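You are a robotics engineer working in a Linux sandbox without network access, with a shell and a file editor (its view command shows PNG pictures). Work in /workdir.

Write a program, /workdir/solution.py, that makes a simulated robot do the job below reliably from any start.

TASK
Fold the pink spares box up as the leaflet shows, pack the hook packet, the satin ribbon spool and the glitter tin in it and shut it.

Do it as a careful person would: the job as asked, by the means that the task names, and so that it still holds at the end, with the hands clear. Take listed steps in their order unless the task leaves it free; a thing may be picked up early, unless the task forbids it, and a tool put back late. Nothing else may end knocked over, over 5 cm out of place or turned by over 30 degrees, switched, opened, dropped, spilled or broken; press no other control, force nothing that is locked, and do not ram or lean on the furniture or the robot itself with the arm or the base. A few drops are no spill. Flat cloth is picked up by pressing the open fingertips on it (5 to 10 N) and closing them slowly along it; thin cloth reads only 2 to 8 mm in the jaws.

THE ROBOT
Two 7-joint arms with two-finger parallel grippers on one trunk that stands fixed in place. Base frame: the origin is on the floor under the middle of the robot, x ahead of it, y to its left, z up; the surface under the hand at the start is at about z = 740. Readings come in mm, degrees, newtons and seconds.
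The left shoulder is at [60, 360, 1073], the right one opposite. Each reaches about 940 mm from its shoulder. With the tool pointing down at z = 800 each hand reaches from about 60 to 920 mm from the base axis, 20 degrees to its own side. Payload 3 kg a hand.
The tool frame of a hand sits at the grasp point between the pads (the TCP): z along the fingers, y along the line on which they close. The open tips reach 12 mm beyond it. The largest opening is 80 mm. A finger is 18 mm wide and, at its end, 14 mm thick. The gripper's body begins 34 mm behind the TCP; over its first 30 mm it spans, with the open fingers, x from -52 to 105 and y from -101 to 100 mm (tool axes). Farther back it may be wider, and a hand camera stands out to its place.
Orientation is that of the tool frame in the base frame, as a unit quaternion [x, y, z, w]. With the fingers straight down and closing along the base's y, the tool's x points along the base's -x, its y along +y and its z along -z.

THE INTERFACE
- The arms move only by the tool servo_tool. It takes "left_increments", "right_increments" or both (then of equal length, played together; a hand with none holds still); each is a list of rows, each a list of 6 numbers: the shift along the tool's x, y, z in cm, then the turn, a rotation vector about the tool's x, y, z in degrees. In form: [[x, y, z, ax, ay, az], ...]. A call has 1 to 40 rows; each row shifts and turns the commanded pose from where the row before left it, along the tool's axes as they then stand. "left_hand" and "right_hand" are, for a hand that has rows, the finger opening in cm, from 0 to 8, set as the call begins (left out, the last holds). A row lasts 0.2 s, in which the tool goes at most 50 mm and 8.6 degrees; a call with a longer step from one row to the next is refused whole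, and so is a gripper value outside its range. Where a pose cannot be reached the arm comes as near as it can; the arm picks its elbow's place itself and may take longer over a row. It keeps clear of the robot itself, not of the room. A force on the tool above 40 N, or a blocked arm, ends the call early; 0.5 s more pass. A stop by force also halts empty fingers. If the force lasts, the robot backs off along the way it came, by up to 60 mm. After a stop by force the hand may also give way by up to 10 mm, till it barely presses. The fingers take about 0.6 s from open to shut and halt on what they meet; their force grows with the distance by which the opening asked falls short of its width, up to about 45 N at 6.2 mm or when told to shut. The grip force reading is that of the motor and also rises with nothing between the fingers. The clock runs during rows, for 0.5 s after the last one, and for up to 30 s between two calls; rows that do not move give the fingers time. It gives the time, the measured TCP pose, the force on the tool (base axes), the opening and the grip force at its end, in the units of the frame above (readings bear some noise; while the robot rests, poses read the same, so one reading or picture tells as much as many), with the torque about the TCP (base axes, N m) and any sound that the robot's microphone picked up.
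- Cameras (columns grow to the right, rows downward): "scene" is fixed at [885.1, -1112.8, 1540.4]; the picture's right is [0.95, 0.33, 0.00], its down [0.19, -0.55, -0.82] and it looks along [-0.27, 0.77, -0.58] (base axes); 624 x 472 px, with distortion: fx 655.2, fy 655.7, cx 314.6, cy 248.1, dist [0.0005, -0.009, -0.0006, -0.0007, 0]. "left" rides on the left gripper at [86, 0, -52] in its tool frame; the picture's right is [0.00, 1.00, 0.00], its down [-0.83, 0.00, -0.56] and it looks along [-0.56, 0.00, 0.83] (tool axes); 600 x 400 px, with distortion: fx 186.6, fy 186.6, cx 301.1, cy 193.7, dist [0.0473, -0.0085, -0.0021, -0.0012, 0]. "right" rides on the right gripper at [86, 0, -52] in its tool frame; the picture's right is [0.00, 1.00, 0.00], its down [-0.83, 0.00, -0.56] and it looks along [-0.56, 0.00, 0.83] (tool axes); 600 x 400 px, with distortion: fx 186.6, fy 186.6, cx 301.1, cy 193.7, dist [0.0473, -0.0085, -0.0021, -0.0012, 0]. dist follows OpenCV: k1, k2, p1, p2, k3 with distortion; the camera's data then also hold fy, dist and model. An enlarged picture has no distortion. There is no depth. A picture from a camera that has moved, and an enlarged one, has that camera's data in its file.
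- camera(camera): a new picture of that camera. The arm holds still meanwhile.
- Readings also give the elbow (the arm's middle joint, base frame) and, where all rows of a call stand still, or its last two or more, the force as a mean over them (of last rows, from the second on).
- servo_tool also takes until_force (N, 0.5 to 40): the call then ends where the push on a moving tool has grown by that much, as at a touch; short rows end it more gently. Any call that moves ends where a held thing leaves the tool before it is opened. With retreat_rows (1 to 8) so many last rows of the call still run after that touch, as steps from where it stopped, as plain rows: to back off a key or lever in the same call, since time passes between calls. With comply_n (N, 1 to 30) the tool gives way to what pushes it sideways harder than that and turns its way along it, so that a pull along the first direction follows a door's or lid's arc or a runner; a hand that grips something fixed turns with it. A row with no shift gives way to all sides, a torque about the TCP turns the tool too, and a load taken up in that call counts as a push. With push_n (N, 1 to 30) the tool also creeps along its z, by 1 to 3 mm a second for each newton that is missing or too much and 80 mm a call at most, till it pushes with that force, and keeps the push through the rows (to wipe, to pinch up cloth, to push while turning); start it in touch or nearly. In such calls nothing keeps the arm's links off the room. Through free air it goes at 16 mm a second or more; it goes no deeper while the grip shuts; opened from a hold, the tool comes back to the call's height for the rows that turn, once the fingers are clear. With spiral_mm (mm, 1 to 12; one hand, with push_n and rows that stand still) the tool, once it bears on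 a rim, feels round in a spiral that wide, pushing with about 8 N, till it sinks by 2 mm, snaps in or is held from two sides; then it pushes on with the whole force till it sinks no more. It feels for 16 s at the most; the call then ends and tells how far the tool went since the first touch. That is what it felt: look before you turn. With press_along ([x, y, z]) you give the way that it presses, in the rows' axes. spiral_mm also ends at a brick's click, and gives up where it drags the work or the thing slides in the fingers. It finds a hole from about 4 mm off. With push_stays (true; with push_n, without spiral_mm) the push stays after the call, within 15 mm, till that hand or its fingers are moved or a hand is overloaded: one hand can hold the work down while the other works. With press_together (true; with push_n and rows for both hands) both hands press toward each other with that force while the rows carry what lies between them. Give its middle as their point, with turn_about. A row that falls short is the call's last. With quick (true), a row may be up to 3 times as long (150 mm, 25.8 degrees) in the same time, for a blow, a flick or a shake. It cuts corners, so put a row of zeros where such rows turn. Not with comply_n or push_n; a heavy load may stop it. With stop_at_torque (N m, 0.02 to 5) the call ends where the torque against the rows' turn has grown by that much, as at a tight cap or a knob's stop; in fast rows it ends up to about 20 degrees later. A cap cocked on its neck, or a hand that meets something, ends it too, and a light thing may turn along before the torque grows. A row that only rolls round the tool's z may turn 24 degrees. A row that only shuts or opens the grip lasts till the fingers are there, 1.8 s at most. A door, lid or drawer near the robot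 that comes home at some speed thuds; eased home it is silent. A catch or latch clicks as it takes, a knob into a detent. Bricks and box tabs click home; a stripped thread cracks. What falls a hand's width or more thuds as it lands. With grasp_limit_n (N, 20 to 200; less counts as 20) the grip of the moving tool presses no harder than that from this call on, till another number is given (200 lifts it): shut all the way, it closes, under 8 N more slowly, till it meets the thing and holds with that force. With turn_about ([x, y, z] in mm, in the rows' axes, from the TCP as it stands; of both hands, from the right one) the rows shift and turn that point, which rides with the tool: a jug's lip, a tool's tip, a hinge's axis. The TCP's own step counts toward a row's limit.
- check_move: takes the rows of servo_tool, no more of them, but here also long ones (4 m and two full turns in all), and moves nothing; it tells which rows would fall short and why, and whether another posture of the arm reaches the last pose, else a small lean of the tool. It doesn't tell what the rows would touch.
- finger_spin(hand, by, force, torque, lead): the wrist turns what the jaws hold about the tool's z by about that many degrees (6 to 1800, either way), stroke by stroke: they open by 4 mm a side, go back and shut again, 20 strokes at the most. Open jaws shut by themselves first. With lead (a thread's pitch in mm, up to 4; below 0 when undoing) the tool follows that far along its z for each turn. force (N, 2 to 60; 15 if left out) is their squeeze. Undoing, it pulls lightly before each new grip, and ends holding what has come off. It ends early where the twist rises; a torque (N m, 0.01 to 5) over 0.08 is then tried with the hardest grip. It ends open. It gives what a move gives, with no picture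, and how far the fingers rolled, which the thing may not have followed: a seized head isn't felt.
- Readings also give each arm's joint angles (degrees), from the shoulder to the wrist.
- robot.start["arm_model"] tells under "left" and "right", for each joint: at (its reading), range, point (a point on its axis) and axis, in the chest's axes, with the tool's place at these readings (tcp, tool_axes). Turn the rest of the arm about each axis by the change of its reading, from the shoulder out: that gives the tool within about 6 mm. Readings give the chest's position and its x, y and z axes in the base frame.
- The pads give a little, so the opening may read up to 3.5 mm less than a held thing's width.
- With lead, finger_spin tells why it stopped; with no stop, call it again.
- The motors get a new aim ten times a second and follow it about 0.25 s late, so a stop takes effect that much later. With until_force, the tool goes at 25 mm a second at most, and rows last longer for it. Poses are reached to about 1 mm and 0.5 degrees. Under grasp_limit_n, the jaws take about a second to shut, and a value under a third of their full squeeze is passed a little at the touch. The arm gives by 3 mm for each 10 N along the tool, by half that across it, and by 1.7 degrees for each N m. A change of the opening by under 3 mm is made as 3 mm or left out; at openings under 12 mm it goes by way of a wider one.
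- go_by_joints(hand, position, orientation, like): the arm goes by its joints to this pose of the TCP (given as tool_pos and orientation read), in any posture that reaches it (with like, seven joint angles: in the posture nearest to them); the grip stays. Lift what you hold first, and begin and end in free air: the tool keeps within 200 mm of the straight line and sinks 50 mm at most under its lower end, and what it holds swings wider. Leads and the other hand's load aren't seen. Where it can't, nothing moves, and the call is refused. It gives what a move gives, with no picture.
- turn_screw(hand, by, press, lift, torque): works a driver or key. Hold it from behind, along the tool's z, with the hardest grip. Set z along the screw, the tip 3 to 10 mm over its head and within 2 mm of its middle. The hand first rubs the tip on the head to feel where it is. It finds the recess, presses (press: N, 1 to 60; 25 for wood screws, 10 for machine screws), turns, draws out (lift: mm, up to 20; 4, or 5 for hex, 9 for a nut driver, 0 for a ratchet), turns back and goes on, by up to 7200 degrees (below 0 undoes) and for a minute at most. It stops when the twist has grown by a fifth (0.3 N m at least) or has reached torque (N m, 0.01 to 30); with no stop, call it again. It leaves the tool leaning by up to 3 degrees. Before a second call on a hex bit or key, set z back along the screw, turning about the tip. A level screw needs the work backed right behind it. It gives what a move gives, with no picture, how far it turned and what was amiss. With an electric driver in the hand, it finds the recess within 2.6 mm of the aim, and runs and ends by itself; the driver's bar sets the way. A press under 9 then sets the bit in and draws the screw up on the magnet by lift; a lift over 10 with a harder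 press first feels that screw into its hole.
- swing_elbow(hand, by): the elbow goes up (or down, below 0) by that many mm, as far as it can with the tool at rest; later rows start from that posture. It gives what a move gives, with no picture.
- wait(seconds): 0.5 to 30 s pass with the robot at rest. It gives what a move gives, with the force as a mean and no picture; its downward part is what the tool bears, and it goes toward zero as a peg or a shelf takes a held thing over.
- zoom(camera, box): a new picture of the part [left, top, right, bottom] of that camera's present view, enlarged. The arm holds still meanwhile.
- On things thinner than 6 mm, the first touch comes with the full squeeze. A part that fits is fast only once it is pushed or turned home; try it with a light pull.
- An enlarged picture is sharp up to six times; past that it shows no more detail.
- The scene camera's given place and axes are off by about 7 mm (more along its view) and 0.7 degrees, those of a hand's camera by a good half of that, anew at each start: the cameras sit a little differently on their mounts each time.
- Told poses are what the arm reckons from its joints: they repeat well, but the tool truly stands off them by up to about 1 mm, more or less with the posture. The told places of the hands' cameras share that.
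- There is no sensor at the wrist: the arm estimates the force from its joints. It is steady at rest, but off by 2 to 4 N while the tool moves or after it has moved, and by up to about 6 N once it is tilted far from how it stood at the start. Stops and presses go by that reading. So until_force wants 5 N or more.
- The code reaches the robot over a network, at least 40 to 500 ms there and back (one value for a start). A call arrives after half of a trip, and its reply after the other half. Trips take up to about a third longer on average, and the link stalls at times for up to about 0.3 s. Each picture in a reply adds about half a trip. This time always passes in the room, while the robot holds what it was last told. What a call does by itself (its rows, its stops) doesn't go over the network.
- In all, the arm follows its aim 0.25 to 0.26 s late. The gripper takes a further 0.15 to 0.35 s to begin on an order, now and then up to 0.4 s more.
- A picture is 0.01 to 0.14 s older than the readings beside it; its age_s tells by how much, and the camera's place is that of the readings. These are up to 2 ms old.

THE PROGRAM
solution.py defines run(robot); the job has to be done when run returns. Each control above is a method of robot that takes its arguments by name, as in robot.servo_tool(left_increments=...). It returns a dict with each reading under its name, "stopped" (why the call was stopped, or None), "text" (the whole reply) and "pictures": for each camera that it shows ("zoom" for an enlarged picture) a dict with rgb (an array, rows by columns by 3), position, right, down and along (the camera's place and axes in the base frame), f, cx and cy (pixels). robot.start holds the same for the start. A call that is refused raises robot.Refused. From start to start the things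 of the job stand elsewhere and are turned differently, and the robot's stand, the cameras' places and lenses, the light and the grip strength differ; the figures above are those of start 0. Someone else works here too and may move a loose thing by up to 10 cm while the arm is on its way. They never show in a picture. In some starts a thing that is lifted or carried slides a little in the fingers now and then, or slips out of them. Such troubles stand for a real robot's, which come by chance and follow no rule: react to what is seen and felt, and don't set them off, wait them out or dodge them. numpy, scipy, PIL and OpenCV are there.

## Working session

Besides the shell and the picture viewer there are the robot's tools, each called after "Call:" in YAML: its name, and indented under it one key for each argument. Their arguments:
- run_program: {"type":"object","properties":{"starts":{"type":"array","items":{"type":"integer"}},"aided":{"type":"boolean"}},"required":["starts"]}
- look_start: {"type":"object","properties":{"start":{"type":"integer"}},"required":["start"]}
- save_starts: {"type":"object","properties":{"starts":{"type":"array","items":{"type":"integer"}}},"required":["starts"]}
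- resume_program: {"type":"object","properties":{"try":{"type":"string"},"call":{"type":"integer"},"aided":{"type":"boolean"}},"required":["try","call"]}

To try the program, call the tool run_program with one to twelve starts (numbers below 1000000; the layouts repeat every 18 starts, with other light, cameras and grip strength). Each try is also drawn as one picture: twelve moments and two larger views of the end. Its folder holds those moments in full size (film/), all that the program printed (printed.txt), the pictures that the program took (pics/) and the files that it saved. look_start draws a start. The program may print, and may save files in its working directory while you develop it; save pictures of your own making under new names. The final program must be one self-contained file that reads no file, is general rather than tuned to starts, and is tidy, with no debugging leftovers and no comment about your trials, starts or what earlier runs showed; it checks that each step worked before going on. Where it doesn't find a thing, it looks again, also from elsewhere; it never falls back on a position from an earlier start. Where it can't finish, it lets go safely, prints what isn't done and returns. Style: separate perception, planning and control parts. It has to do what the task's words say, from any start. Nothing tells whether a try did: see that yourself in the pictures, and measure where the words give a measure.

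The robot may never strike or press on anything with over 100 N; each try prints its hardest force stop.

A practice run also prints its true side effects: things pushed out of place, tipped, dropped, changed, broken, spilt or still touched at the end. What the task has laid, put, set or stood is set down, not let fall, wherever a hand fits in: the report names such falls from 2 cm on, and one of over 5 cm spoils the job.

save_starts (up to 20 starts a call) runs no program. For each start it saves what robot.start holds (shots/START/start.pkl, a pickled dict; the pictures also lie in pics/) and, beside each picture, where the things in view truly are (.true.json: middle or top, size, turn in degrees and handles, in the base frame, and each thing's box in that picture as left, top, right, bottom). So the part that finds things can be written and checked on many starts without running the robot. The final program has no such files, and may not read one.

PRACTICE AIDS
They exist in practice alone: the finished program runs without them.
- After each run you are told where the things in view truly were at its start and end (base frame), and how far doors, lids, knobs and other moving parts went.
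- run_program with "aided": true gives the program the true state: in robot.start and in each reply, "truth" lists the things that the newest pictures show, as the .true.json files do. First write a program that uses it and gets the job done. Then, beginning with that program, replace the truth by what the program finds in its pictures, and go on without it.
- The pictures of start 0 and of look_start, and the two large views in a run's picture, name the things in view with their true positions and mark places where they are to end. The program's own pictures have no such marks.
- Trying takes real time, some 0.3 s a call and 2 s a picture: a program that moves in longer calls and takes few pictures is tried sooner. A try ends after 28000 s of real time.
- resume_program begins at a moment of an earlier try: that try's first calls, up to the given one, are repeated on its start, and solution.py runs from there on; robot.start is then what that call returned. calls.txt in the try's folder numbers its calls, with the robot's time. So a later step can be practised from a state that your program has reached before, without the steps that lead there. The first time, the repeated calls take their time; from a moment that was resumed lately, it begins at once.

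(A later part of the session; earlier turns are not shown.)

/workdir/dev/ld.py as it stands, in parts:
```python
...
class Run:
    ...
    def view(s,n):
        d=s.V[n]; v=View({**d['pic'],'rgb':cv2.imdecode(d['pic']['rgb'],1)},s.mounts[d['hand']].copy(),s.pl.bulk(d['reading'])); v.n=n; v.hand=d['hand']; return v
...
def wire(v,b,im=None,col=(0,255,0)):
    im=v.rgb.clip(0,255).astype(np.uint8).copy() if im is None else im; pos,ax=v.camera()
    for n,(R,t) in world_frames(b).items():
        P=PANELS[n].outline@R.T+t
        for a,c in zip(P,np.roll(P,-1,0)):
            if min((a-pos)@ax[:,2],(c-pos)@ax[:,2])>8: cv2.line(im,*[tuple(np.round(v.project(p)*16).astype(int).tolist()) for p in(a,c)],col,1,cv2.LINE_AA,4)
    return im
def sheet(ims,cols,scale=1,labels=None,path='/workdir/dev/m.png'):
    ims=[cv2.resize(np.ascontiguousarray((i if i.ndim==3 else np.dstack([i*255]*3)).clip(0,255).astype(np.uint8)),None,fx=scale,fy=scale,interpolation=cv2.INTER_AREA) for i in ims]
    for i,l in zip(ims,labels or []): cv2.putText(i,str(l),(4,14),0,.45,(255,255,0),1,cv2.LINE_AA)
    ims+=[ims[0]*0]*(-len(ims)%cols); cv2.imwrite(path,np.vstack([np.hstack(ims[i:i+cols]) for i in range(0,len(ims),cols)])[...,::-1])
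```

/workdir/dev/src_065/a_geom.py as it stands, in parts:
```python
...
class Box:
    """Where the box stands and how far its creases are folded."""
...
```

```bash
cd /workdir; cat src/d_ctrl.py; cat dev/h.py; cat dev/ev.py dev/ev.sh; cat dev/ld.py; cat mk.sh
```

```text
# ======================================================================== control: the hands

GIVE = vec(0.15, 0.15, 0.3)     # how far the tool yields to a force along its axes, in mm/N


def row(a, b):
    """The servo row that leads from one pose to another."""
    turn = Rotation.from_matrix(a[1].T @ b[1]).as_rotvec(degrees=True)
    return np.concatenate([a[1].T @ (b[0] - a[0]) / 10, turn]).tolist()


class Hands:
    """Moves the arms and keeps their latest readings."""

    def __init__(self, robot, planner):
        self.robot, self.planner = robot, planner
        self.reading = dict(robot.start)
        self.aim = {hand: self.pose(hand) for hand in HANDS}
        self.holding = None
        self.clicks = 0         # heard since the present stroke began

    def note(self, reply):
        self.clicks += str(reply.get('heard')).count('click')
        self.reading.update(reply)
        return reply

    def pose(self, hand):
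        return tool_pose(self.reading, hand)

    def width(self, hand):
        return self.reading[hand + '_grip_width']

    def joints(self, hand):
        return np.array(self.reading[hand + '_joint angles'], float)

    def force(self, hand):
        return np.array(self.reading[hand + '_ft_force'], float)

    def wait(self, seconds):
        self.note(self.robot.wait(seconds=seconds))

    def servo(self, hand, poses, opening=None, step=36, turn=8, **options):
        """Takes a hand through poses (base frame). Tells whether it got to the last one."""
        path = [self.aim[hand]]
        for pose in poses:
            path += between(path[-1], pose, step, turn)
        if opening is not None:
            options[hand + '_hand'] = opening / 10
        done, jolts = 0, 0
        while done < len(path) - 1:
            part = [self.aim[hand]] + path[done + 1:done + 41]
            options[hand + '_increments'] = [row(a, b) for a, b in zip(part, part[1:])]
            reply = self.note(self.robot.servo_tool(**options))
            if reply['stopped'] or any('out of reach' in name for name in reply):
                self.aim[hand] = self.pose(hand)
                jolts += 1
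                if 'limit' in (reply['stopped'] or ''):
                    self.press_again(other(hand))
                if not reply['stopped'] or 'until_force' in options or jolts > 1:
                    return False
                nearest = np.argmin([np.linalg.norm(p - self.aim[hand][0]) for p, _ in part])
                path = [self.aim[hand]] + between(self.aim[hand], part[nearest], step, turn) + path[done + nearest + 1:]
                done = 0
            else:
                done += len(part) - 1
                self.aim[hand] = part[-1]
        return True

    def travel(self, hand, q, box, pace=60):
        """Takes an arm to a posture by a clear way. Tells whether it got there."""
        arm = self.planner.arms[hand]
        if np.abs(q - self.joints(hand)).max() < 0.3:
            return True
        for _ in range(2):
            route = self.planner.route(hand, self.joints(hand), q, self.joints(other(hand)), box)
            if route is None:
                return False
            if self.glide(hand, route.first, pace) and (route.elbow is None or self.set_elbow(hand, route.elbow) and self.glide(hand, route.rest, pace)):
                if arm.apart(self.joints(hand), q) < 28:
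                    return True
        return False

    def glide(self, hand, line, pace):
        """Takes a hand through the poses of a row of postures."""
        arm = self.planner.arms[hand]
        return len(line) < 2 or self.servo(hand, list(zip(*arm.forward(arm.spread(line)[1:])[:2])), step=pace, turn=pace / 3.75, quick=True)

    def set_elbow(self, hand, q):
        p, R = self.aim[hand]
        try:
            reply = self.note(self.robot.go_by_joints(hand=hand, position=p.tolist(), orientation=Rotation.from_matrix(R).as_quat().tolist(), like=q.tolist()))
        except self.robot.Refused:
            return False
        if reply['stopped']:
            self.aim[hand] = self.pose(hand)
        return not reply['stopped'] and self.planner.arms[hand].apart(self.joints(hand), q) < 28

    def park(self, hand, box):
        q = self.planner.park(self.joints(hand))
        return np.abs(q - self.joints(hand))[[1, 3]].max() < 12 or self.travel(hand, q, box)

    def bring(self, choice, box, pace=60):
        """Takes a hand to the start of its stroke, after moving the other one if that is idle and in the way."""
        hand, idle = choice.hand, other(choice.hand)
        if self.holding is None:
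            aside = self.planner.out_of_the_way(choice, self.joints(hand), self.joints(idle), True)
            if not (self.travel(idle, aside, box) or self.park(hand, box) and self.travel(idle, aside, box)):
                return False
        return self.travel(hand, choice.postures[0], box, pace)

    def follow(self, hand, box, legs):
        """Plays the legs of a stroke. What a push feels of the card shifts the box for the legs after it."""
        self.clicks = 0
        for leg in legs:
            options = dict(leg.options)
            dwell, push, press, snap, release, _ = (options.pop(name, None) for name in ('dwell', 'push', 'press', 'snap', 'release', 'hold'))
            if release:
                self.lift_holder()
            if push is not None:
                push = box.R @ push
                options.update(push_n=float(np.linalg.norm(push)), press_along=(self.aim[hand][1].T @ unit(push)).tolist())
            if not self.servo(hand, [box.place(k) for k in leg.keys], leg.opening, **options):
                return False
            if push is not None:
                shift = self.crept(hand, push)
                if all(k is leg.keys[0] for k in leg.keys):
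                    box.origin = box.origin + shift
                    if np.linalg.norm(shift) > 14:
                        return False
            if press is not None:
                self.press(hand, box.R @ press, rows=22)
            if snap is not None:
                self.snap(hand, box.R @ snap)
            if dwell:
                self.wait(dwell)
        return True

    def snap(self, hand, toward):
        """Presses the pinched front wall down with the palm, rocking the hand a little, till its tabs click; then lets go."""
        (p, R), sunk = self.aim[hand], 0.0
        for i in range(12):
            if self.clicks >= 2:
                break
            sunk += np.clip((35 - self.force(hand)[2]) / 3.5, 0, 6)
            self.servo(hand, [(p - sunk * Z, leaned(R, toward, min(i, 4 + i // 8)))] * (2 if i < 3 else 8))
        self.servo(hand, [(p - (sunk - 5) * Z, R)], 34)
        self.aim[hand] = self.pose(hand)

    def back_off(self, hand, opening=None):
        """Gets a hand clear after a stroke that was cut short."""
        p, R = self.aim[hand] = self.pose(hand)
        if opening is not None:
            self.servo(hand, [(p, R)], opening)
            p, R = self.aim[hand] = self.pose(hand)
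        self.servo(hand, [(p + 8 * Z - gap * R[:, 2], R) for gap in (0, 25, max(TABLE_Z + HOVER - p[2], 40))])

    def crept(self, hand, force):
        """How far a push has taken the hand along its force. The aim is put right by that."""
        p, R = self.aim[hand]
        give = R @ (GIVE * (R.T @ force))
        shift = unit(force) * (unit(force) @ (self.pose(hand)[0] + give - p))
        self.aim[hand] = p + shift, R
        return shift

    def press(self, hand, force, rows, shift=0.0, **options):
        p, R = self.aim[hand]
        self.aim[hand] = p + shift, R
        options[hand + '_increments'] = [row((p, R), self.aim[hand])] + [[0] * 6] * (rows - 1)
        self.note(self.robot.servo_tool(push_n=float(np.linalg.norm(force)), press_along=(R.T @ unit(force)).tolist(), **options))
        self.crept(hand, force)

    def hold(self, box, choice):
        """Presses the box on the table and leaves the push standing."""
        if not self.follow(choice.hand, box, choice.legs):
            return False
        self.holding, self.foothold = choice, self.pose(choice.hand)[0]
        self.press_again(choice.hand)
        return abs(self.pose(choice.hand)[0][2] - box.place(choice.legs[0].keys[-1])[0][2]) < 7

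    def press_again(self, hand):
        """Renews the push of a holding hand. The arm yields sideways under it, and that is taken back."""
        if self.holding is not None and self.holding.hand == hand:
            force = self.holding.legs[0].options['hold']
            self.press(hand, -force * Z, rows=4)
            drift = self.foothold - self.pose(hand)[0] + GIVE[0] * self.force(hand)
            self.press(hand, -force * Z, rows=3, shift=np.clip(drift, -6, 6) * vec(1, 1, 0), push_stays=True)

    def let_go(self, box):
        """Ends a hold. The working hand leaves first, since it may be in the holder's way."""
        if self.holding is not None:
            holder, worker = self.holding.hand, other(self.holding.hand)
            self.travel(worker, self.planner.out_of_the_way(self.holding, self.joints(holder), self.joints(worker), False), box)
            self.lift_holder()

    def lift_holder(self):
        if self.holding is not None:
            hand, self.holding = self.holding.hand, None
            p, R = self.aim[hand]
            self.servo(hand, [(p + height * Z - gap * R[:, 2], R) for height, gap in ((5, 0), (16, 0), (16, 16), (16, HOVER - 14))])
            self.aim[hand] = self.pose(hand)

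# ---- practice harness
import pickle, time, traceback, base64, zlib
np.set_printoptions(precision=1,suppress=True,linewidth=250)
NAMES={'left side':'side-','right side':'side+','left front ear':'front ear-','right front ear':'front ear+','left back ear':'back ear-','right back ear':'back ear+','front wall':'front','wall top':'top','inner wall':'inner','back wall':'back','lid':'lid','lid flap':'flap','left lid wing':'wing-','right lid wing':'wing+'}
def short(n): return n.replace('front ear','fe').replace('back ear','be').replace('side','s').replace('wing','w')
def iv(v): return '['+' '.join(f'{x:.0f}' for x in np.ravel(v))+']'
class Spy:
    def __init__(s,robot): s.r=robot; s.start=dict(robot.start); s.Refused=robot.Refused; s.T={}; s.fresh={}; s.n=0; s.t=0; s.take(robot.start); s.t0=time.time(); s.pics={}
    def take(s,r):
        tr=r.get('truth'); s.t=r.get('time',s.t)
        if tr:
            things=tr['things'] if isinstance(tr,dict) and 'things' in tr else tr
            if isinstance(things,dict): things=[t for v in things.values() for t in (v['things'] if isinstance(v,dict) else v)]
            s.fresh={}
            for t in things:
                n=t['name'].replace('pink spares box ',''); s.T[NAMES.get(n,n)]=t; s.fresh[NAMES.get(n,n)]=t
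    def angles(s): return {k:t['now'] for k,t in s.fresh.items() if 'now' in t}
    def ang(s): return ' '.join(f'{short(k)}={v:.0f}' for k,v in sorted(s.angles().items()) if abs(v)>1.5)
    def box(s,angles):
        if 'pink spares box' not in s.fresh: return None
        t=s.fresh['pink spares box']; b=Box(*t['centre'][:2],t['yaw'],{**angles,**s.angles()}); A=[];B=[]
        for n,(R,tt) in panel_frames(b.angles).items():
            if n in s.fresh and n in('side+','side-','front','back','lid','flap') and (PANELS[n].parent=='base' or PANELS[n].parent in s.fresh): A.append((R@PANELS[n].hinge+tt)[:2]); B.append(s.fresh[n]['pivot'][:2])
        if len(A)>=2:
            A=np.array(A+[[0,0]]);B=np.array(B+[t['centre'][:2]]); a=A-A.mean(0); c=B-B.mean(0)
            yaw=np.degrees(np.arctan2((a[:,0]*c[:,1]-a[:,1]*c[:,0]).sum(),(a*c).sum())); o=B.mean(0)-rot(Z,yaw)[:2,:2]@A.mean(0); b=Box(*o,yaw,b.angles)
        return b
    def __getattr__(s,name):
        f=getattr(s.r,name)
        def call(**k):
            s.n+=1
            try: r=f(**k)
            except s.Refused as e:
                s.say(name,'REFUSED',str(e)[:90]); raise
            s.take(r)
            if name not in('camera','zoom','check_move'):
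                h=k.get('hand') or ('left' if 'left_increments' in k else 'right'); bx=s.T.get('pink spares box',{})
                odd=((r['stopped'] or '').replace('the force on the tool passed its limit','F').split('(the readings')[0][:110]+' '.join(kk[:30]+':'+str(v)[:90] for kk,v in r.items() if 'out of reach' in kk or kk=='heard'))
                print(s.n,f"{r['time']:.0f}s",name[:2],h[0],len(k.get(h+'_increments',[])),iv(s.job.box.from_world(np.array(r[h+'_tool_pos'])) if s.job.box else r[h+'_tool_pos']),'F',iv(s.job.box.R.T@r[h+'_ft_force'] if s.job.box else 0),f"w{r[h+'_grip_width']:.0f}",odd,'|',iv([*bx.get('centre',[0,0])[:2],bx.get('yaw',0)]),s.ang(),file=open('calls.log','a'))
                if odd: s.say('!',h[0],odd)
            return r
        return call
    def say(s,*a):
        for f in('log.txt','calls.log'): print(f'#{s.n} {s.t:.0f}s',*a,file=open(f,'a'))
def plain(b): return None if b is None else (*b.origin[:2],b.yaw,dict(b.angles),b.origin[2])
def keep(**k): pickle.dump(k,open('data.pkl','ab'))
def wrap(cls,name):
    def deco(f):
        old=getattr(cls,name); setattr(cls,name,lambda *a,**k:f(old,*a,**k))
    return deco
def run(robot):
    spy=Spy(robot); say=spy.say
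    if 'STATE' in globals(): S=pickle.loads(zlib.decompress(base64.b64decode(STATE))); spy.start={**S['start'],**spy.start}; spy.n=S['n']
    job=spy.job=Job(spy); cloud=[]; keep(kind='start',start={k:v for k,v in spy.start.items() if k not in('pictures','truth')})
    @wrap(Eyes,'view')
    def _(old,E,hand):
        r=E.hands.note(spy.camera(camera=hand)); pic=r['pictures'][hand]; v=View(pic,E.mounts[hand],E.planner.bulk(E.hands.reading)); v.n=spy.n; v.truth=spy.angles(); v.true=spy.box({})
        keep(kind='view',n=spy.n,hand=hand,pic={**pic,'rgb':cv2.imencode('.jpg',pic['rgb'],[cv2.IMWRITE_JPEG_QUALITY,98,cv2.IMWRITE_JPEG_SAMPLING_FACTOR,cv2.IMWRITE_JPEG_SAMPLING_FACTOR_444])[1]},reading={k:x for k,x in E.hands.reading.items() if k[:4] in('left','righ')},true=plain(v.true),things={k:spy.fresh[k] for k in SHAPES if k in spy.fresh})
        return v
    @wrap(Eyes,'track')
    def _(old,E,hands,creases=()):
        exp=E.box; th=dict(E.planner.room.things); views=old(E,hands,creases); [say('  thing moved',k[:4],iv(t.foot[:2]),iv(spy.T[k]['centre'])) for k,t in E.planner.room.things.items() if t is not th[k] and k in spy.T]; est=E.box; A={k:x for v in views for k,x in v.truth.items()}; tb=next((v.true for v in views if v.true),None); tb=tb and tb.changed({**exp.angles,**A})
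        keep(kind='track',views=[v.n for v in views],expected=plain(exp),creases=list(creases),true=plain(tb),seen=A,mounts=E.mounts,est=plain(est))
        off=est.apart(tb) if tb else 0; bad=[k for k in set(creases)|set(A) if k in A and abs(A[k]-est.angles.get(k,0))>7]
        if creases or off>3.5 or est.apart(exp)>5: say('  see',''.join(h[0] for h in hands),f'moved {est.apart(exp):.0f} off {off:.1f} fit {misfit(views,est):.2f}',*[f"{short(k)} {est.angles.get(k,0):.0f}/{A.get(k,np.nan):.0f}" for k in list(creases)[:3]+[k for k in bad if k not in list(creases)[:3]]])
        if CHEAT and tb: E.box=(est if off<3.5 else tb).changed(tb.angles)
        return views
    @wrap(Eyes,'map_room')
    def _(old,E,sets,views):
        global furnish
        f=furnish
        def g(p,*a): cloud[:]=[p[np.unique(np.round(p/4),axis=0,return_index=True)[1]].astype(np.float32)]; return f(p,*a)
        furnish=g; old(E,sets,views); furnish=f; tb=spy.box({})
        say('room',len(views),f'off {E.box.apart(tb) if tb else -1:.1f}',iv([*E.box.origin[:2],E.box.yaw]),*[k[0]+iv(t.foot[:2]-spy.T.get(k,{'centre':np.zeros(3)})['centre'][:2]) for k,t in E.planner.room.things.items()],len(E.planner.room.fixtures))
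        pickle.dump(({k:v for k,v in spy.start.items() if k not in('pictures','truth')},cloud[0],plain(E.box)[:3],{k:(t.foot,t.yaw) for k,t in E.planner.room.things.items()}),open('world.pkl','wb'))
    @wrap(Eyes,'spot')
    def _(old,E,views,name,middle,half):
        ok=old(E,views,name,middle,half); t=E.planner.room.things.get(name); say('  spot',name[:4],ok,*([iv(t.foot[:2]),iv(spy.T[name]['centre']) if name in spy.T else ''] if ok else [])); keep(kind='spot',views=[v.n for v in views],name=name,middle=middle); return ok
    @wrap(Eyes,'in_box')
    def _(old,E,views,name):
        t=old(E,views,name); say('  in box',name[:4],t and iv(t.foot[:2]),iv(E.box.from_world(np.array(spy.T[name]['centre'],float))) if name in spy.T else ''); keep(kind='in_box',views=[v.n for v in views],name=name,box=plain(E.box)); return t
    @wrap(Job,'make')
    def _(old,J,stroke): say(stroke.what.upper()); return old(J,stroke)
    @wrap(Job,'follow')
    def _(old,J,c,out):
        h=J.hands.holding; ok=old(J,c,out); say(f'  {"ok" if ok else "FAILED"} {c.hand[0]} cost {c.cost:.0f}',*(['hold',iv(h.legs[0].keys[-1].p[:2]),iv(10*h.legs[0].keys[-1].R[:,0])] if h else [])); return ok
    @wrap(Hands,'travel')
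    def _(old,H,hand,*a):
        ok=old(H,hand,*a)
        if not ok:
            P=H.planner; say('  NO WAY',hand,iv(P.clearance(hand,np.array([H.joints(hand),a[0]]),H.joints(other(hand)),a[1])),iv(H.joints(hand)),iv(a[0]),iv(H.joints(other(hand))))
        return ok
    @wrap(Planner,'better_place')
    def _(old,P,box,strain):
        t=time.time(); m=old(P,box,strain)
        if m or time.time()-t>15: say('MOVE',*([iv(m[0][:2]),m[1]] if m else ['none']),f'{time.time()-t:.0f}s')
        return m
    @wrap(Planner,'transfer')
    def _(old,P,*a):
        r=old(P,*a); spy.transfer=r; return r
    @wrap(Job,'pick')
    def _(old,J,name):
        say('PICK',name); r=old(J,name); say('  ',r and r[:2],f'cost {spy.transfer.cost:.0f}',r and J.hands.width(r[0])); return r
    count=[0]
    def step(old,J,what):
        count[0]+=1
        if 'STATE' in globals() and count[0]<S['count']: return
        if count[0]>LAST: raise Unfinished('practice stop')
        H=J.hands; h=H.holding
        keep(kind='state',n=spy.n,count=count[0],start={k:v for k,v in spy.start.items() if k not in('pictures','truth')},mounts=J.eyes.mounts,box=plain(J.box),cloud=cloud[0],flat=spy.flat,things={k:(t.foot,t.yaw) for k,t in J.planner.room.things.items()},packed={k:(t.foot,t.yaw) for k,t in J.packed.items()},layout=J.layout,aim=H.aim,holding=h and h.hand,reading={k:x for k,x in H.reading.items() if k[:4] in('left','righ')})
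        print(f'#{spy.n} step {count[0]} real {time.time()-spy.t0:.0f}',file=open('calls.log','a')); return old(J,what)
    wrap(Job,'do')(step); wrap(Job,'pack')(step)
    @wrap(Eyes,'survey')
    def _(old,E):
        if 'STATE' not in globals():
            ok=old(E); spy.flat=(plain(E.box),{k:(t.foot,t.yaw) for k,t in E.planner.room.things.items()}) if ok else None; return ok
        J=job; E.mounts=S['mounts']; E.box=Box(*S['box']); cloud[:]=[S['cloud']]; spy.flat=S['flat']; T=lambda d:{k:Thing(k,*v) for k,v in d.items()}
        J.planner.room=furnish(S['cloud'].astype(float),Box(*S['flat'][0]),T(S['flat'][1])); J.planner.room.things=T(S['things']); J.packed=T(S['packed']); J.layout=S['layout']; J.hands.aim=S['aim']; J.hands.reading={**S['reading'],**J.hands.reading}
        if S['holding']: J.hands.holding=Choice(0,S['holding'],[Leg([Key(np.zeros(3),np.eye(3),{})],0,{'hold':20})],J.hands.joints(S['holding'])[None]); J.hands.let_go(J.box)
        return True
    try: job.run(); say('DONE',spy.ang())
    except (Unfinished,robot.Refused) as e: say('UNFINISHED',e); print('unfinished',e)
    except Exception: say('CRASH',traceback.format_exc()[-900:])
    job.withdraw(); say('end real',round(time.time()-spy.t0))
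"""offline benchmark of follow_box: python3 dev/ev.py RUN.. (chains own crease estimates)"""
exec(open('/workdir/dev/ld.py').read())
def short(n): return n.replace('front ear','fe').replace('back ear','be').replace('side','s').replace('wing','w')
def bench(name):
    R=Run(name); own={}; out=[]; t0=time.time(); before={}
    for T in R.tracks:
        if T['true'] is None: continue
        exp=Box(*T['expected']); cr=T['creases']; tb=Box(*T['true'])
        exp=Box(*exp.origin[:2],exp.yaw,{**own,**{k:exp.angles[k] for k in cr}})
        views=[R.view(n) for n in T['views']]
        est=call(R,views,exp,cr,own); own=dict(est.angles)
        err={k:est.angles.get(k,0)-a for k,a in T['seen'].items()}
        out.append(dict(run=name,n=T['views'],cr=cr,off=est.apart(tb),d=tb.from_world(est.origin)[:2],dyaw=(est.yaw-tb.yaw+180)%360-180,err=err,true=T['seen'],exp=exp.apart(tb),est=(*est.origin[:2],est.yaw,dict(est.angles)),tb=T['true'],fit=misfit(views,est)))
    pickle.dump(out,open(f'/tmp/ev_{name}.pkl','wb')); return out,time.time()-t0
def call(R,views,exp,cr,own): return follow_box(views,exp,cr)
exec(os.environ.get('PATCH',''))
def report(name,out,t,lim=4.0,alim=7):
    off=np.array([o['off'] for o in out]); print(name,len(out),f'off med {np.median(off):.1f} 90% {np.percentile(off,90):.1f} max {off.max():.1f} fit {np.median([o["fit"] for o in out]):.3f}/{max(o["fit"] for o in out):.3f} {t:.0f}s',end=' | '); last=set()
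    for o in out:
        bad={k for k,e in o['err'].items() if abs(e)>alim and k not in('top','inner')}
        if 'top' in o['err'] and 'inner' in o['err'] and abs(o['err']['top']+o['err']['inner'])>alim+3: bad.add('inner')
        new=bad-last; last=(last-set(o['err']))|bad
        if o['off']>lim or new: print(f"#{o['n'][-1]}"+(f" {o['off']:.0f}mm" if o['off']>lim else ''),*[f"{short(k)}{o['true'][k]+o['err'][k]:.0f}/{o['true'][k]:.0f}" for k in new],end='; ')
    print(flush=True)
if __name__=='__main__':
    for name in sys.argv[1:]: report(name,*bench(name))
export OMP_NUM_THREADS=1 OPENBLAS_NUM_THREADS=1; cd /workdir
R=${@:-065_start1 065_start2 065_start4 065_start7 065_start11 065_start15 065_start16 065_start17}
echo $R | xargs -n1 -P2 python3 dev/ev.py | cut -c1-${W:-420}
"""helpers for offline work on a run's data.pkl"""
import sys,pickle,time,os
exec(''.join(open(f'/workdir/src/{f}').read() for f in('a_geom.py','b_see.py','b_world.py','c_plan.py')))
np.set_printoptions(precision=1,suppress=True,linewidth=200)
def load(run):
    f=open(f'/workdir/runs/{run}/data.pkl','rb'); D=[]
    while True:
        try: D.append(pickle.load(f))
        except EOFError: return D
def world(n):
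    st,P,b,th=pickle.load(open(f'/workdir/dev/worlds/{n}.pkl','rb')); b=Box(*b); pl=Planner(st); pl.room=furnish(P,b,{k:Thing(k,*v) for k,v in th.items()}); return pl,b
def parts(pl,b,c,states=None):
    arm=pl.arms[c.hand]; B=arm.balls(c.postures); keys=[k for l in c.legs for k in l.keys]; n=len(HAND_RADII)
    card=min((distance_to_card(b.from_world(x[:n]),k.angles or b.angles)-HAND_RADII).min() for x,k in zip(B,keys)); m=np.minimum(c.postures-arm.low,arm.high-c.postures).min(0)
    R=keys[min(5,len(keys)-1)].R
    return f'{c.hand[0]}{c.cost:.0f} card{card:.0f} tab{(B[...,2]-ARM_RADII).min()-740:.0f} mar{arm.margin(c.postures).min():.0f}j{m.argmin()+1} room{min((pl.room.distance(B)-ARM_RADII).min(),99):.0f} z{(-10*R[:2,2]).round()}'
def explain(pl,b,p):
    if p.work is None: return 'none'
    A,B=pl.arms[p.work.hand].balls(p.work.postures),pl.arms[p.hold.hand].balls(p.hold.postures[-1:])[0]
    G=(np.linalg.norm(A[:,:,None]-B,axis=-1)-KEEP_APART); k,i,j=np.unravel_index(G.argmin(),G.shape)
    return f'{p.cost:.0f}<gap{G.min():.0f}@{k}:{i},{j} W {parts(pl,b,p.work)} H {parts(pl,b,p.hold)} {p.hold.legs[0].keys[-1].p[:2].round()}>'
def empty():
    pl,b=world(0); pl.room=Room([Block(vec(5000,0,0),np.eye(3),(1,1,1))],np.array([(-2000,-2000),(2000,-2000),(2000,2000),(-2000,2000.)])); return pl
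def stroke_at(what):
    ang={}
    for S in folding_steps()+[SHUT]:
        for s in S:
            if s.what==what: return s,ang
            ang={**ang,**s.leaves}
class Run:
    def __init__(s,name):
        s.name=name; s.D=load(name); s.pl=Planner(s.D[0]['start']); s.V={d['n']:d for d in s.D if d['kind']=='view'}; s.tracks=[d for d in s.D if d['kind']=='track']
        s.mounts=s.tracks[0]['mounts']; s.states=[d for d in s.D if d['kind']=='state']
    def view(s,n):
        d=s.V[n]; v=View({**d['pic'],'rgb':cv2.imdecode(d['pic']['rgb'],1)},s.mounts[d['hand']].copy(),s.pl.bulk(d['reading'])); v.n=n; v.hand=d['hand']; return v
    def room(s):
        S=s.states[0]; return furnish(S['cloud'].astype(float),Box(*S['flat'][0]),{k:Thing(k,*v) for k,v in S['flat'][1].items()})
def wire(v,b,im=None,col=(0,255,0)):
    im=v.rgb.clip(0,255).astype(np.uint8).copy() if im is None else im; pos,ax=v.camera()
    for n,(R,t) in world_frames(b).items():
        P=PANELS[n].outline@R.T+t
        for a,c in zip(P,np.roll(P,-1,0)):
            if min((a-pos)@ax[:,2],(c-pos)@ax[:,2])>8: cv2.line(im,*[tuple(np.round(v.project(p)*16).astype(int).tolist()) for p in(a,c)],col,1,cv2.LINE_AA,4)
    return im
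def sheet(ims,cols,scale=1,labels=None,path='/workdir/dev/m.png'):
    ims=[cv2.resize(np.ascontiguousarray((i if i.ndim==3 else np.dstack([i*255]*3)).clip(0,255).astype(np.uint8)),None,fx=scale,fy=scale,interpolation=cv2.INTER_AREA) for i in ims]
    for i,l in zip(ims,labels or []): cv2.putText(i,str(l),(4,14),0,.45,(255,255,0),1,cv2.LINE_AA)
    ims+=[ims[0]*0]*(-len(ims)%cols); cv2.imwrite(path,np.vstack([np.hstack(ims[i:i+cols]) for i in range(0,len(ims),cols)])[...,::-1])
#!/bin/bash
# ./mk.sh CHEAT [LAST] [run_dir step]: practice build
cd /workdir; { cat src/[a-e]_*.py; echo "CHEAT=${1:-0}; LAST=${2:-99}"; [ -n "$3" ] && python3 dev/state.py $3 $4; cat dev/h.py $EXTRA; } > solution.py; python3 -m py_compile solution.py
```

```bash
cd /workdir; sed -n 272,535p src/c_plan.py
```

```text
    """Ways to stand the front wall up with one pad, roll the inner wall over the ears with the other and press it home."""
    # The tip of the outer pad (y, z), the tilt of the hand, its opening, and the inner crease by then.
    closing = [(-71, 50, 38, 66, 95), (-71, 50, 38, 56, 95), (-71, 50, 38, 46, 95), (-71, 50, 38, 36, 95)]
    sinking = [(-70.5, 48, 34, 36, 95), (-70, 46, 30, 36, 95), (-70, 44, 27, 36, 95), (-70, 42, 24, 36, 100), (-70, 40, 22, 36, 105)]
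    pinching = [(-70, 35, 17, 30, 120), (-70, 30, 12, 24, 135), (-69.5, 24, 6, 18, 150), (-69, 16, 0, 14, 170)]
    knuckle = 51 + 7 * np.cos(np.radians(angles['top']))
    closing, sinking, pinching = ([(y, z - (58 - knuckle) * (z - 16) / 34, *rest) for y, z, *rest in steps] for steps in (closing, sinking, pinching))
    ways = []
    for flip, x, sway in itertools.product((1, -1), (0, 25, -25, 48, -48), (0, 12, -12)):
        def at(y, z, tilt, opening, roll, front=88):
            R = leaned(leaned(pointing_down(-flip * Y), X, sway * min(tilt / 20, 1)), -Y, tilt)
            return key(vec(x, y, z), R, vec(0, flip * opening / 2, TIP), rolled(angles, front, 0, roll))

        def behind(front, gap=0.0):
            slope, steep = np.radians(front), np.radians(max(front, 62))
            y, z = vec(-68, 1.5) + knuckle * vec(-np.cos(slope), np.sin(slope)) + 10.5 * vec(np.cos(steep), -np.sin(steep))
            return at(y - gap, z, np.interp(front, (20, 60), (28, 38)), WIDE, 100, front)

        start = behind(angles['front'], 14)
        legs = [Leg([raised(start, 90), raised(start, 20), start], WIDE), Leg([behind(a) for a in np.linspace(angles['front'], 87, 14)])]
        legs += [Leg([at(*step)], step[3], {'grasp_limit_n': 200}) for step in closing]
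        legs += [Leg([at(*step) for step in sinking], None, {'dwell': 1})]
        legs += [Leg([at(*step)] * 2, step[3]) for step in pinching]
        pinch = legs[-1].keys[-1]
        legs += [Leg([pinch] * 4, 8, {'snap': Y}), Leg([raised(pinch, 10), raised(pinch, HOVER - 15)])]
        ways.append(Way(abs(sway) / 10 + abs(x) / 60, legs))
    return ways


def move_ways(angles, shift, turn):
    """Ways to slide the box over the table: by its front wall once that stands, else under two fingertips."""
    shares = np.linspace(0, 1, int(max(np.linalg.norm(shift) / 12, abs(turn) / 4)) + 2)

    def along(grip):
        return [Key(rot(Z, share * turn) @ grip.p + share * shift, rot(Z, share * turn) @ grip.R, {}) for share in shares]

    ways = []
    if angles.get('front', 0) > 80:
        for x, flip, sway in itertools.product((0, 45, -45), (1, -1), (0, 15, -15)):
            grip = Key(vec(x, -63, 40), leaned(pointing_down(flip * Y), X, sway), angles)
            keys = along(grip)
            legs = [Leg([raised(grip, HOVER - 30), raised(grip, 20), grip], 36), Leg([grip], 0, {'grasp_limit_n': 20}), Leg(keys),
                    Leg(keys[-1:], 36), Leg([raised(keys[-1], HOVER - 30)])]
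            ways.append(Way(abs(x) / 60 + abs(sway) / 10, legs))
    else:
        for cost, (down,) in hold_ways([(0, 0), (0, 50), (0, 105)], range(0, 360, 45), (0, 15, -15)):
            keys, push = along(down.keys[-1]), {'push': -14 * Z}
            legs = [Leg([k._replace(angles=angles) for k in down.keys], WIDE), Leg(keys[:1] * 3, None, push), Leg(keys, None, push),
                    Leg([raised(keys[-1], h) for h in (6, 16, HOVER)])]
            ways.append(Way(cost + abs(down.keys[-1].p[1]) / 100, legs))
    return ways


# A grip on a thing: the side of its outline that the jaws close across (0 its length, 1 its width) and the hand's lean.
Grip = namedtuple('Grip', 'across lean')
Slot = namedtuple('Slot', 'cost thing closing')
GRIP_HEIGHT = 12.0
# For each grip on the packet, where the things go in the box and the heading along which the jaws close there.
SLOTS = ({PACKET: (-12, 33, 0), SPOOL: (-14, -20, 0), TIN: (48, 2, 90)},
         {PACKET: (43, 1, 90), SPOOL: (-21, 28, 15), TIN: (-25, -25, 165)})


def gripping(foot, closing, lean, angles):
    R = pointing_down(heading(closing))
    return key(foot + GRIP_HEIGHT * Z, leaned(R, R[:, 0], lean), (TIP - 5) * Z, angles)


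def pick_ways(box, thing, grip):
    """Ways to take a thing up from the table."""
    width = SHAPES[thing.name][grip.across]
    closings = thing.yaw - box.yaw + 90 * grip.across + np.arange(0, 360, 180 if thing.name == PACKET else 10)
    ways = []
    for closing, play in itertools.product(closings, (20, 11)):
        down = gripping(box.from_world(thing.foot), closing, grip.lean, box.angles)
        above = [moved(raised(down, 14), -gap * down.R[:, 2]) for gap in (95, 40, 12)]
        legs = [Leg(above, width + play), Leg([raised(down, 14), down], None, {'until_force': 14}), Leg([down], 0, {'grasp_limit_n': 24}),
                Leg([raised(down, 14), above[1], moved(above[1], -35 * down.R[:, 2])])]
        ways.append(Way(abs(grip.lean) / 8 + (play < 20), legs))
    return ways


def fetch_ways(box, thing, shift):
    """Ways to draw a thing over the table under the fingertips."""
    ways, push = [], {'push': -10 * Z}
    for cost, (down,) in hold_ways([box.from_world(thing.foot)[:2]], range(0, 360, 15), (0, -25, -40, -52), 8, THING_HEIGHT):
        down = [k._replace(angles=box.angles) for k in down.keys]
        keys = [moved(down[-1], share * shift @ box.R) for share in np.linspace(0, 1, 8)]
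        legs = [Leg(down, 8), Leg(keys[:1] * 3, None, push), Leg(keys, None, push),
                Leg([raised(keys[-1], 6), raised(keys[-1], 16), moved(raised(keys[-1], 25), -70 * keys[-1].R[:, 2])])]
        ways.append(Way(cost, legs))
    return ways


def free_slots(names, layout, packed):
    """Places (in the box's frame) and closing headings for the first of some things that leave room for the jaws and for the rest, the best first."""
    name, (x, y, wanted) = names[0], SLOTS[layout][names[0]]
    across = layout if name == PACKET else 0
    shifts = np.array(list(itertools.product(range(-96, 97, 3), range(-60, 61, 3), [0])))
    feet, slots = vec(x, y, CARD) + shifts, []

    def inside(points, low, high):
        return np.minimum(points[..., :2] - low, high - points[..., :2]).min((1, 2))

    for turn in [0] if name == PACKET else range(-90, 90, 15):
        closing, half = wanted + turn, SHAPES[name][across] / 2
        tips, shanks = (feet[:, None] + np.array(list(itertools.product(np.outer((1, -1), half + out).flat, (-HALF_PAD, 0, HALF_PAD), [0]))) @ rot(Z, closing).T
                        for out in (vec(4.5, 18.5), vec(30.5)))
        body = feet[:, None] + Thing(name, np.zeros(3), closing - 90 * across).outline()
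        gaps = [other.beyond_outline(part).min(1) for other in packed for part in (tips, body)]
        slack = np.min(gaps + [inside(shanks, (-85, -58), vec(85, 61.5)), inside(body, (-81, -54), vec(81, 61.5))], 0)
        costs = np.linalg.norm(shifts, axis=1) / 20 + abs(turn) / 60 + shortfall(slack, 1, 9)
        slots.append(Slot(costs.min(), Thing(name, feet[costs.argmin()], closing - 90 * across), closing))
    slots = sorted(slots, key=lambda slot: slot.cost)[:5]
    if names[1:]:
        slots = [slot._replace(cost=slot.cost + free_slots(names[1:], layout, [*packed, slot.thing])[0].cost) for slot in slots]
    return sorted(slots, key=lambda slot: slot.cost)


def place_ways(angles, grip, slots):
    """Ways to set a thing down in the box. The hand leans less there, to clear the rim, so the thing may touch with an edge first."""
    ways, tilt = [], np.radians(0.65 * abs(grip.lean))
    for (cost, thing, closing), flip, short in itertools.product(slots, (0, 180), (0, 3, 6)):
        width, depth = np.roll(SHAPES[thing.name][:2], grip.across)
        higher = GRIP_HEIGHT * (np.cos(tilt) - 1) + depth / 2 * np.sin(tilt) + short
        down = gripping(thing.foot + higher * Z, closing + flip, 0.35 * grip.lean, angles)
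        legs = [Leg([raised(down, 85), raised(down, 55)], width), Leg([raised(down, h) for h in (30, 12, 4, 0)]),
                Leg([down] * 2, width + 9), Leg([raised(down, h) for h in (15, 50, 110)])]
        ways.append(Way(cost - slots[0].cost + short / 3, legs))
    return ways


# ======================================================================== planning: the steps of the leaflet

class Stroke(namedtuple('Stroke', 'what ways holds creases least leaves')):
    """What a hand does while the other holds the box, and the angles at which it should leave the creases."""

    def done(self, box):
        return sum(box.angles.get(name, 0) for name in self.creases) >= self.least


ROUND = range(0, 360, 45)
LEANS = (0, 18, -18, -31, -39)
ON_BACK = hold_ways([(x, 104) for x in (-52, 0, 52)], (90, 270), (0, 10, -10))
ON_LID = hold_ways([(x, 160) for x in (-25, 0, 25)], (0, 180), (0, 15, -15))
ON_RIM = hold_ways([(x, -62) for x in (-25, 0, 25)], (0, 180), (0, 15, -15, 28, -28), 60, RIM)
ASTRIDE_RIM = hold_ways([(x, -62) for x in (-66, -33, 0, 33, 66)], ROUND, (0, 18, -18, 33, -33, 45, -45), 0, RIM, 20)
ON_CORNER = hold_ways([(x, -71) for x in (-82, 82)], range(0, 360, 15), (45, -45), 0, RIM, 20)


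def raising(name, holds, shifts, prise, overfold, leaves):
    """Prises a panel up (with a force, to two angles) and folds it over (to an angle, then with a force)."""
    return [Stroke(f'prise up the {name}', lambda angles: prise_ways(name, angles, shifts, *prise), holds, [name], 5, {name: 16}),
            Stroke(f'fold the {name} over', lambda angles: overfold_ways(name, angles, shifts, *overfold), holds, [name], leaves[name] - 16, leaves)]


def side_step(tag, sign):
    holds = hold_ways([(-sign * x, 0) for x in (15, 35, 52)], (60, 90, 120, 240, 270, 300), (0, 12, -12, 24, -24, 36, -36), 56)
    leaves = {'side' + tag: 87, 'front ear' + tag: -29, 'back ear' + tag: -29}
    return raising('side' + tag, holds, (0, 22, -22, 42, -42), (11, (32, 35)), (140, 26), leaves)


def ear_step(name, holds):
    return [Stroke(f'turn the {name} in', partial(ear_ways, name), holds, [name], 68, {name: 85})]


def front_step():
    locked = {name: 90 for name in ('front', 'top', 'inner', 'side+', 'side-', 'front ear+', 'front ear-')}
    return [Stroke('fold the inner wall over', buckle_ways, ON_BACK, ['inner', 'top'], 60, {'inner': 78, 'top': 6}),
            Stroke('lift the front wall', lift_front_ways, ON_BACK, ['front'], 13, {'front': 20}),
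            Stroke('roll the inner wall in', roll_front_ways, ON_BACK, ['front'], 82, locked)]


def wing_step(tag, sign):
    holds = hold_ways([(-sign * x, y) for x in (18, 42) for y in (150, 190)], range(0, 360, 30), LEANS, 50)
    return raising('wing' + tag, holds, (0, 12, -12), (12, (35, 38)), (157, 0), {'wing' + tag: 90})


def flap_step():
    holds = hold_ways([(x, 170) for x in (-44, 0, 44)], range(0, 360, 30), LEANS, 50)
    holds += hold_ways([(x, 146) for x in (-44, 44)], (45, 75, 105, 135, 225, 255, 285, 315), LEANS, 50)
    return raising('flap', holds, (0, 45, -45), (13, (35, 38)), (104, 0), {'flap': 55})


def folding_steps():
    """Rows of strokes, in order. Panels that face each other are all prised up before any of them stands in the way."""
    both = (('+', 1), ('-', -1))
    sides, lid_parts = [side_step(*side) for side in both], [wing_step(*side) for side in both] + [flap_step()]
    on_lid = {sign: hold_ways([(-sign * x, y) for x, y in ((0, 215), (45, 215), (45, 180))], ROUND, LEANS, 50) for _, sign in both}
    back = [Stroke('lift the back wall', lift_back_ways, ASTRIDE_RIM, ['back'], 15, {'back': 23}),
            Stroke('stand the back wall up', swing_ways, ASTRIDE_RIM, ['back'], 31, {'back': 38})]
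    return [sides[0][:1], *sides[::-1], *[ear_step('front ear' + tag, ON_LID + ON_BACK) for tag, _ in both], front_step(),
            *[ear_step('back ear' + tag, ON_RIM + on_lid[sign]) for tag, sign in both],
            lid_parts[0][:1], lid_parts[1][:1], *lid_parts[::-1], back]


SHUT = [Stroke('shut the lid', shut_ways, ON_CORNER, ['lid'], 84, {'back': 88, 'lid': 93, 'flap': 86, 'back ear+': 90, 'back ear-': 90})]


# ======================================================================== planning: arms

Choice = namedtuple('Choice', 'cost hand legs postures')
Pair = namedtuple('Pair', 'cost work hold')
Transfer = namedtuple('Transfer', 'cost grip pick slots')
Route = namedtuple('Route', 'first elbow rest')             # poses (given as postures), the posture to take after them, more poses
SWIVELS = (0, 35, -25)
FORBIDDEN = 100
COMFORTABLE = 11
MOVES = sorted([(length * heading(angle), turn) for length in (0, 40, 85, 140) for angle in (ROUND if length else [0])
                for turn in (0, 20, -20, 40, -40)][1:], key=lambda move: np.linalg.norm(move[0]) + 2.5 * abs(move[1]))


def shortfall(gap, least, wanted):
    """A cost that grows as a gap falls below the wanted one, and forbids it under the least."""
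    return np.where(gap < least, FORBIDDEN + least - gap, 4 * (np.maximum(wanted - gap, 0) / (wanted - least)) ** 2)


def held_keys(way):
    """The keys of a stroke during which the other hand holds the box."""
    return [k for leg in itertools.takewhile(lambda leg: 'release' not in leg.options, way.legs) for k in leg.keys]


def distinct_states(keys):
    """The creases at the first and last of some keys, and between them wherever they differ much from all before."""
    states = [keys[0].angles, keys[-1].angles]
    for k in sorted(keys, key=lambda k: -sum(k.angles.values())):
        if all(max(abs(angle - state.get(name, 0)) for name, angle in k.angles.items()) > 12 for state in states):
            states.append(k.angles)
    return states


def like(choice, ways):
    """The ways in which the hand is turned about as in a choice."""
    return [way for way in ways if (way.legs[0].keys[0].R * choice.legs[0].keys[0].R).sum() > 2.85]


def openings(way):
    """The opening of the jaws at each key."""
    widths = itertools.accumulate((leg.opening for leg in way.legs), lambda last, new: last if new is None else new)
    return [width for width, leg in zip(widths, way.legs) for _ in leg.keys]


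class Planner:
    """Chooses among ways, hands and postures those that keep clear of limits, card, room and the other arm."""

    def __init__(self, start):
        self.arms = {hand: Arm(start, hand) for hand in HANDS}
        self.room = None
        self.failures = []      # choices that have gone wrong; those like them are avoided

    def rate(self, hand, box, ways, states=None, but=None):
        """All ways in all elbow swivels: their choices, and the balls that the arm sweeps."""
        arm = self.arms[hand]
        keys = [[k for leg in way.legs for k in leg.keys] for way in ways]
        local, turned = np.array([[k.p for k in row] for row in keys]), np.array([[k.R for k in row] for row in keys])
        p, R = box.to_world(local), box.R @ turned
        fingers = p[:, :, None] + finger_balls(np.array([openings(way) for way in ways])) @ R.transpose(0, 1, 3, 2)
        palm = p[:, :, None] + HAND_BALLS[:, :3] @ R.transpose(0, 1, 3, 2)
        spread = [0]
        for i in range(1, p.shape[1]):
            if i == p.shape[1] - 1 or np.abs(p[:, i] - p[:, spread[-1]]).max() > 12 or p[0, i, 2] < p[0, i + 1, 2] - 8:
                spread.append(i)

        cost = np.array([way.cost for way in ways], float)
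        for failure in filter(None, self.failures):
```

```bash
cd /workdir; export OMP_NUM_THREADS=1 OPENBLAS_NUM_THREADS=1; cat > dev/v1.py <<'E'
exec(open('/workdir/dev/ld.py').read())
ims=[];L=[]
for name in ('065_start2','065_start4','065_start11'):
    R=Run(name); k=0
    S=[s for s in R.states][-1]
    for T in R.tracks:
        if T['views'][0]>S['n'] and T['true'] and k<2:
            v=R.view(T['views'][0]); ims.append(wire(v,Box(*T['est']),wire(v,Box(*T['true'])),(255,0,0))); L.append(f"{name} {T['views']}"); k+=1
sheet(ims,2,1,L)
E
python3 dev/v1.py
```

```text
(no output)
```

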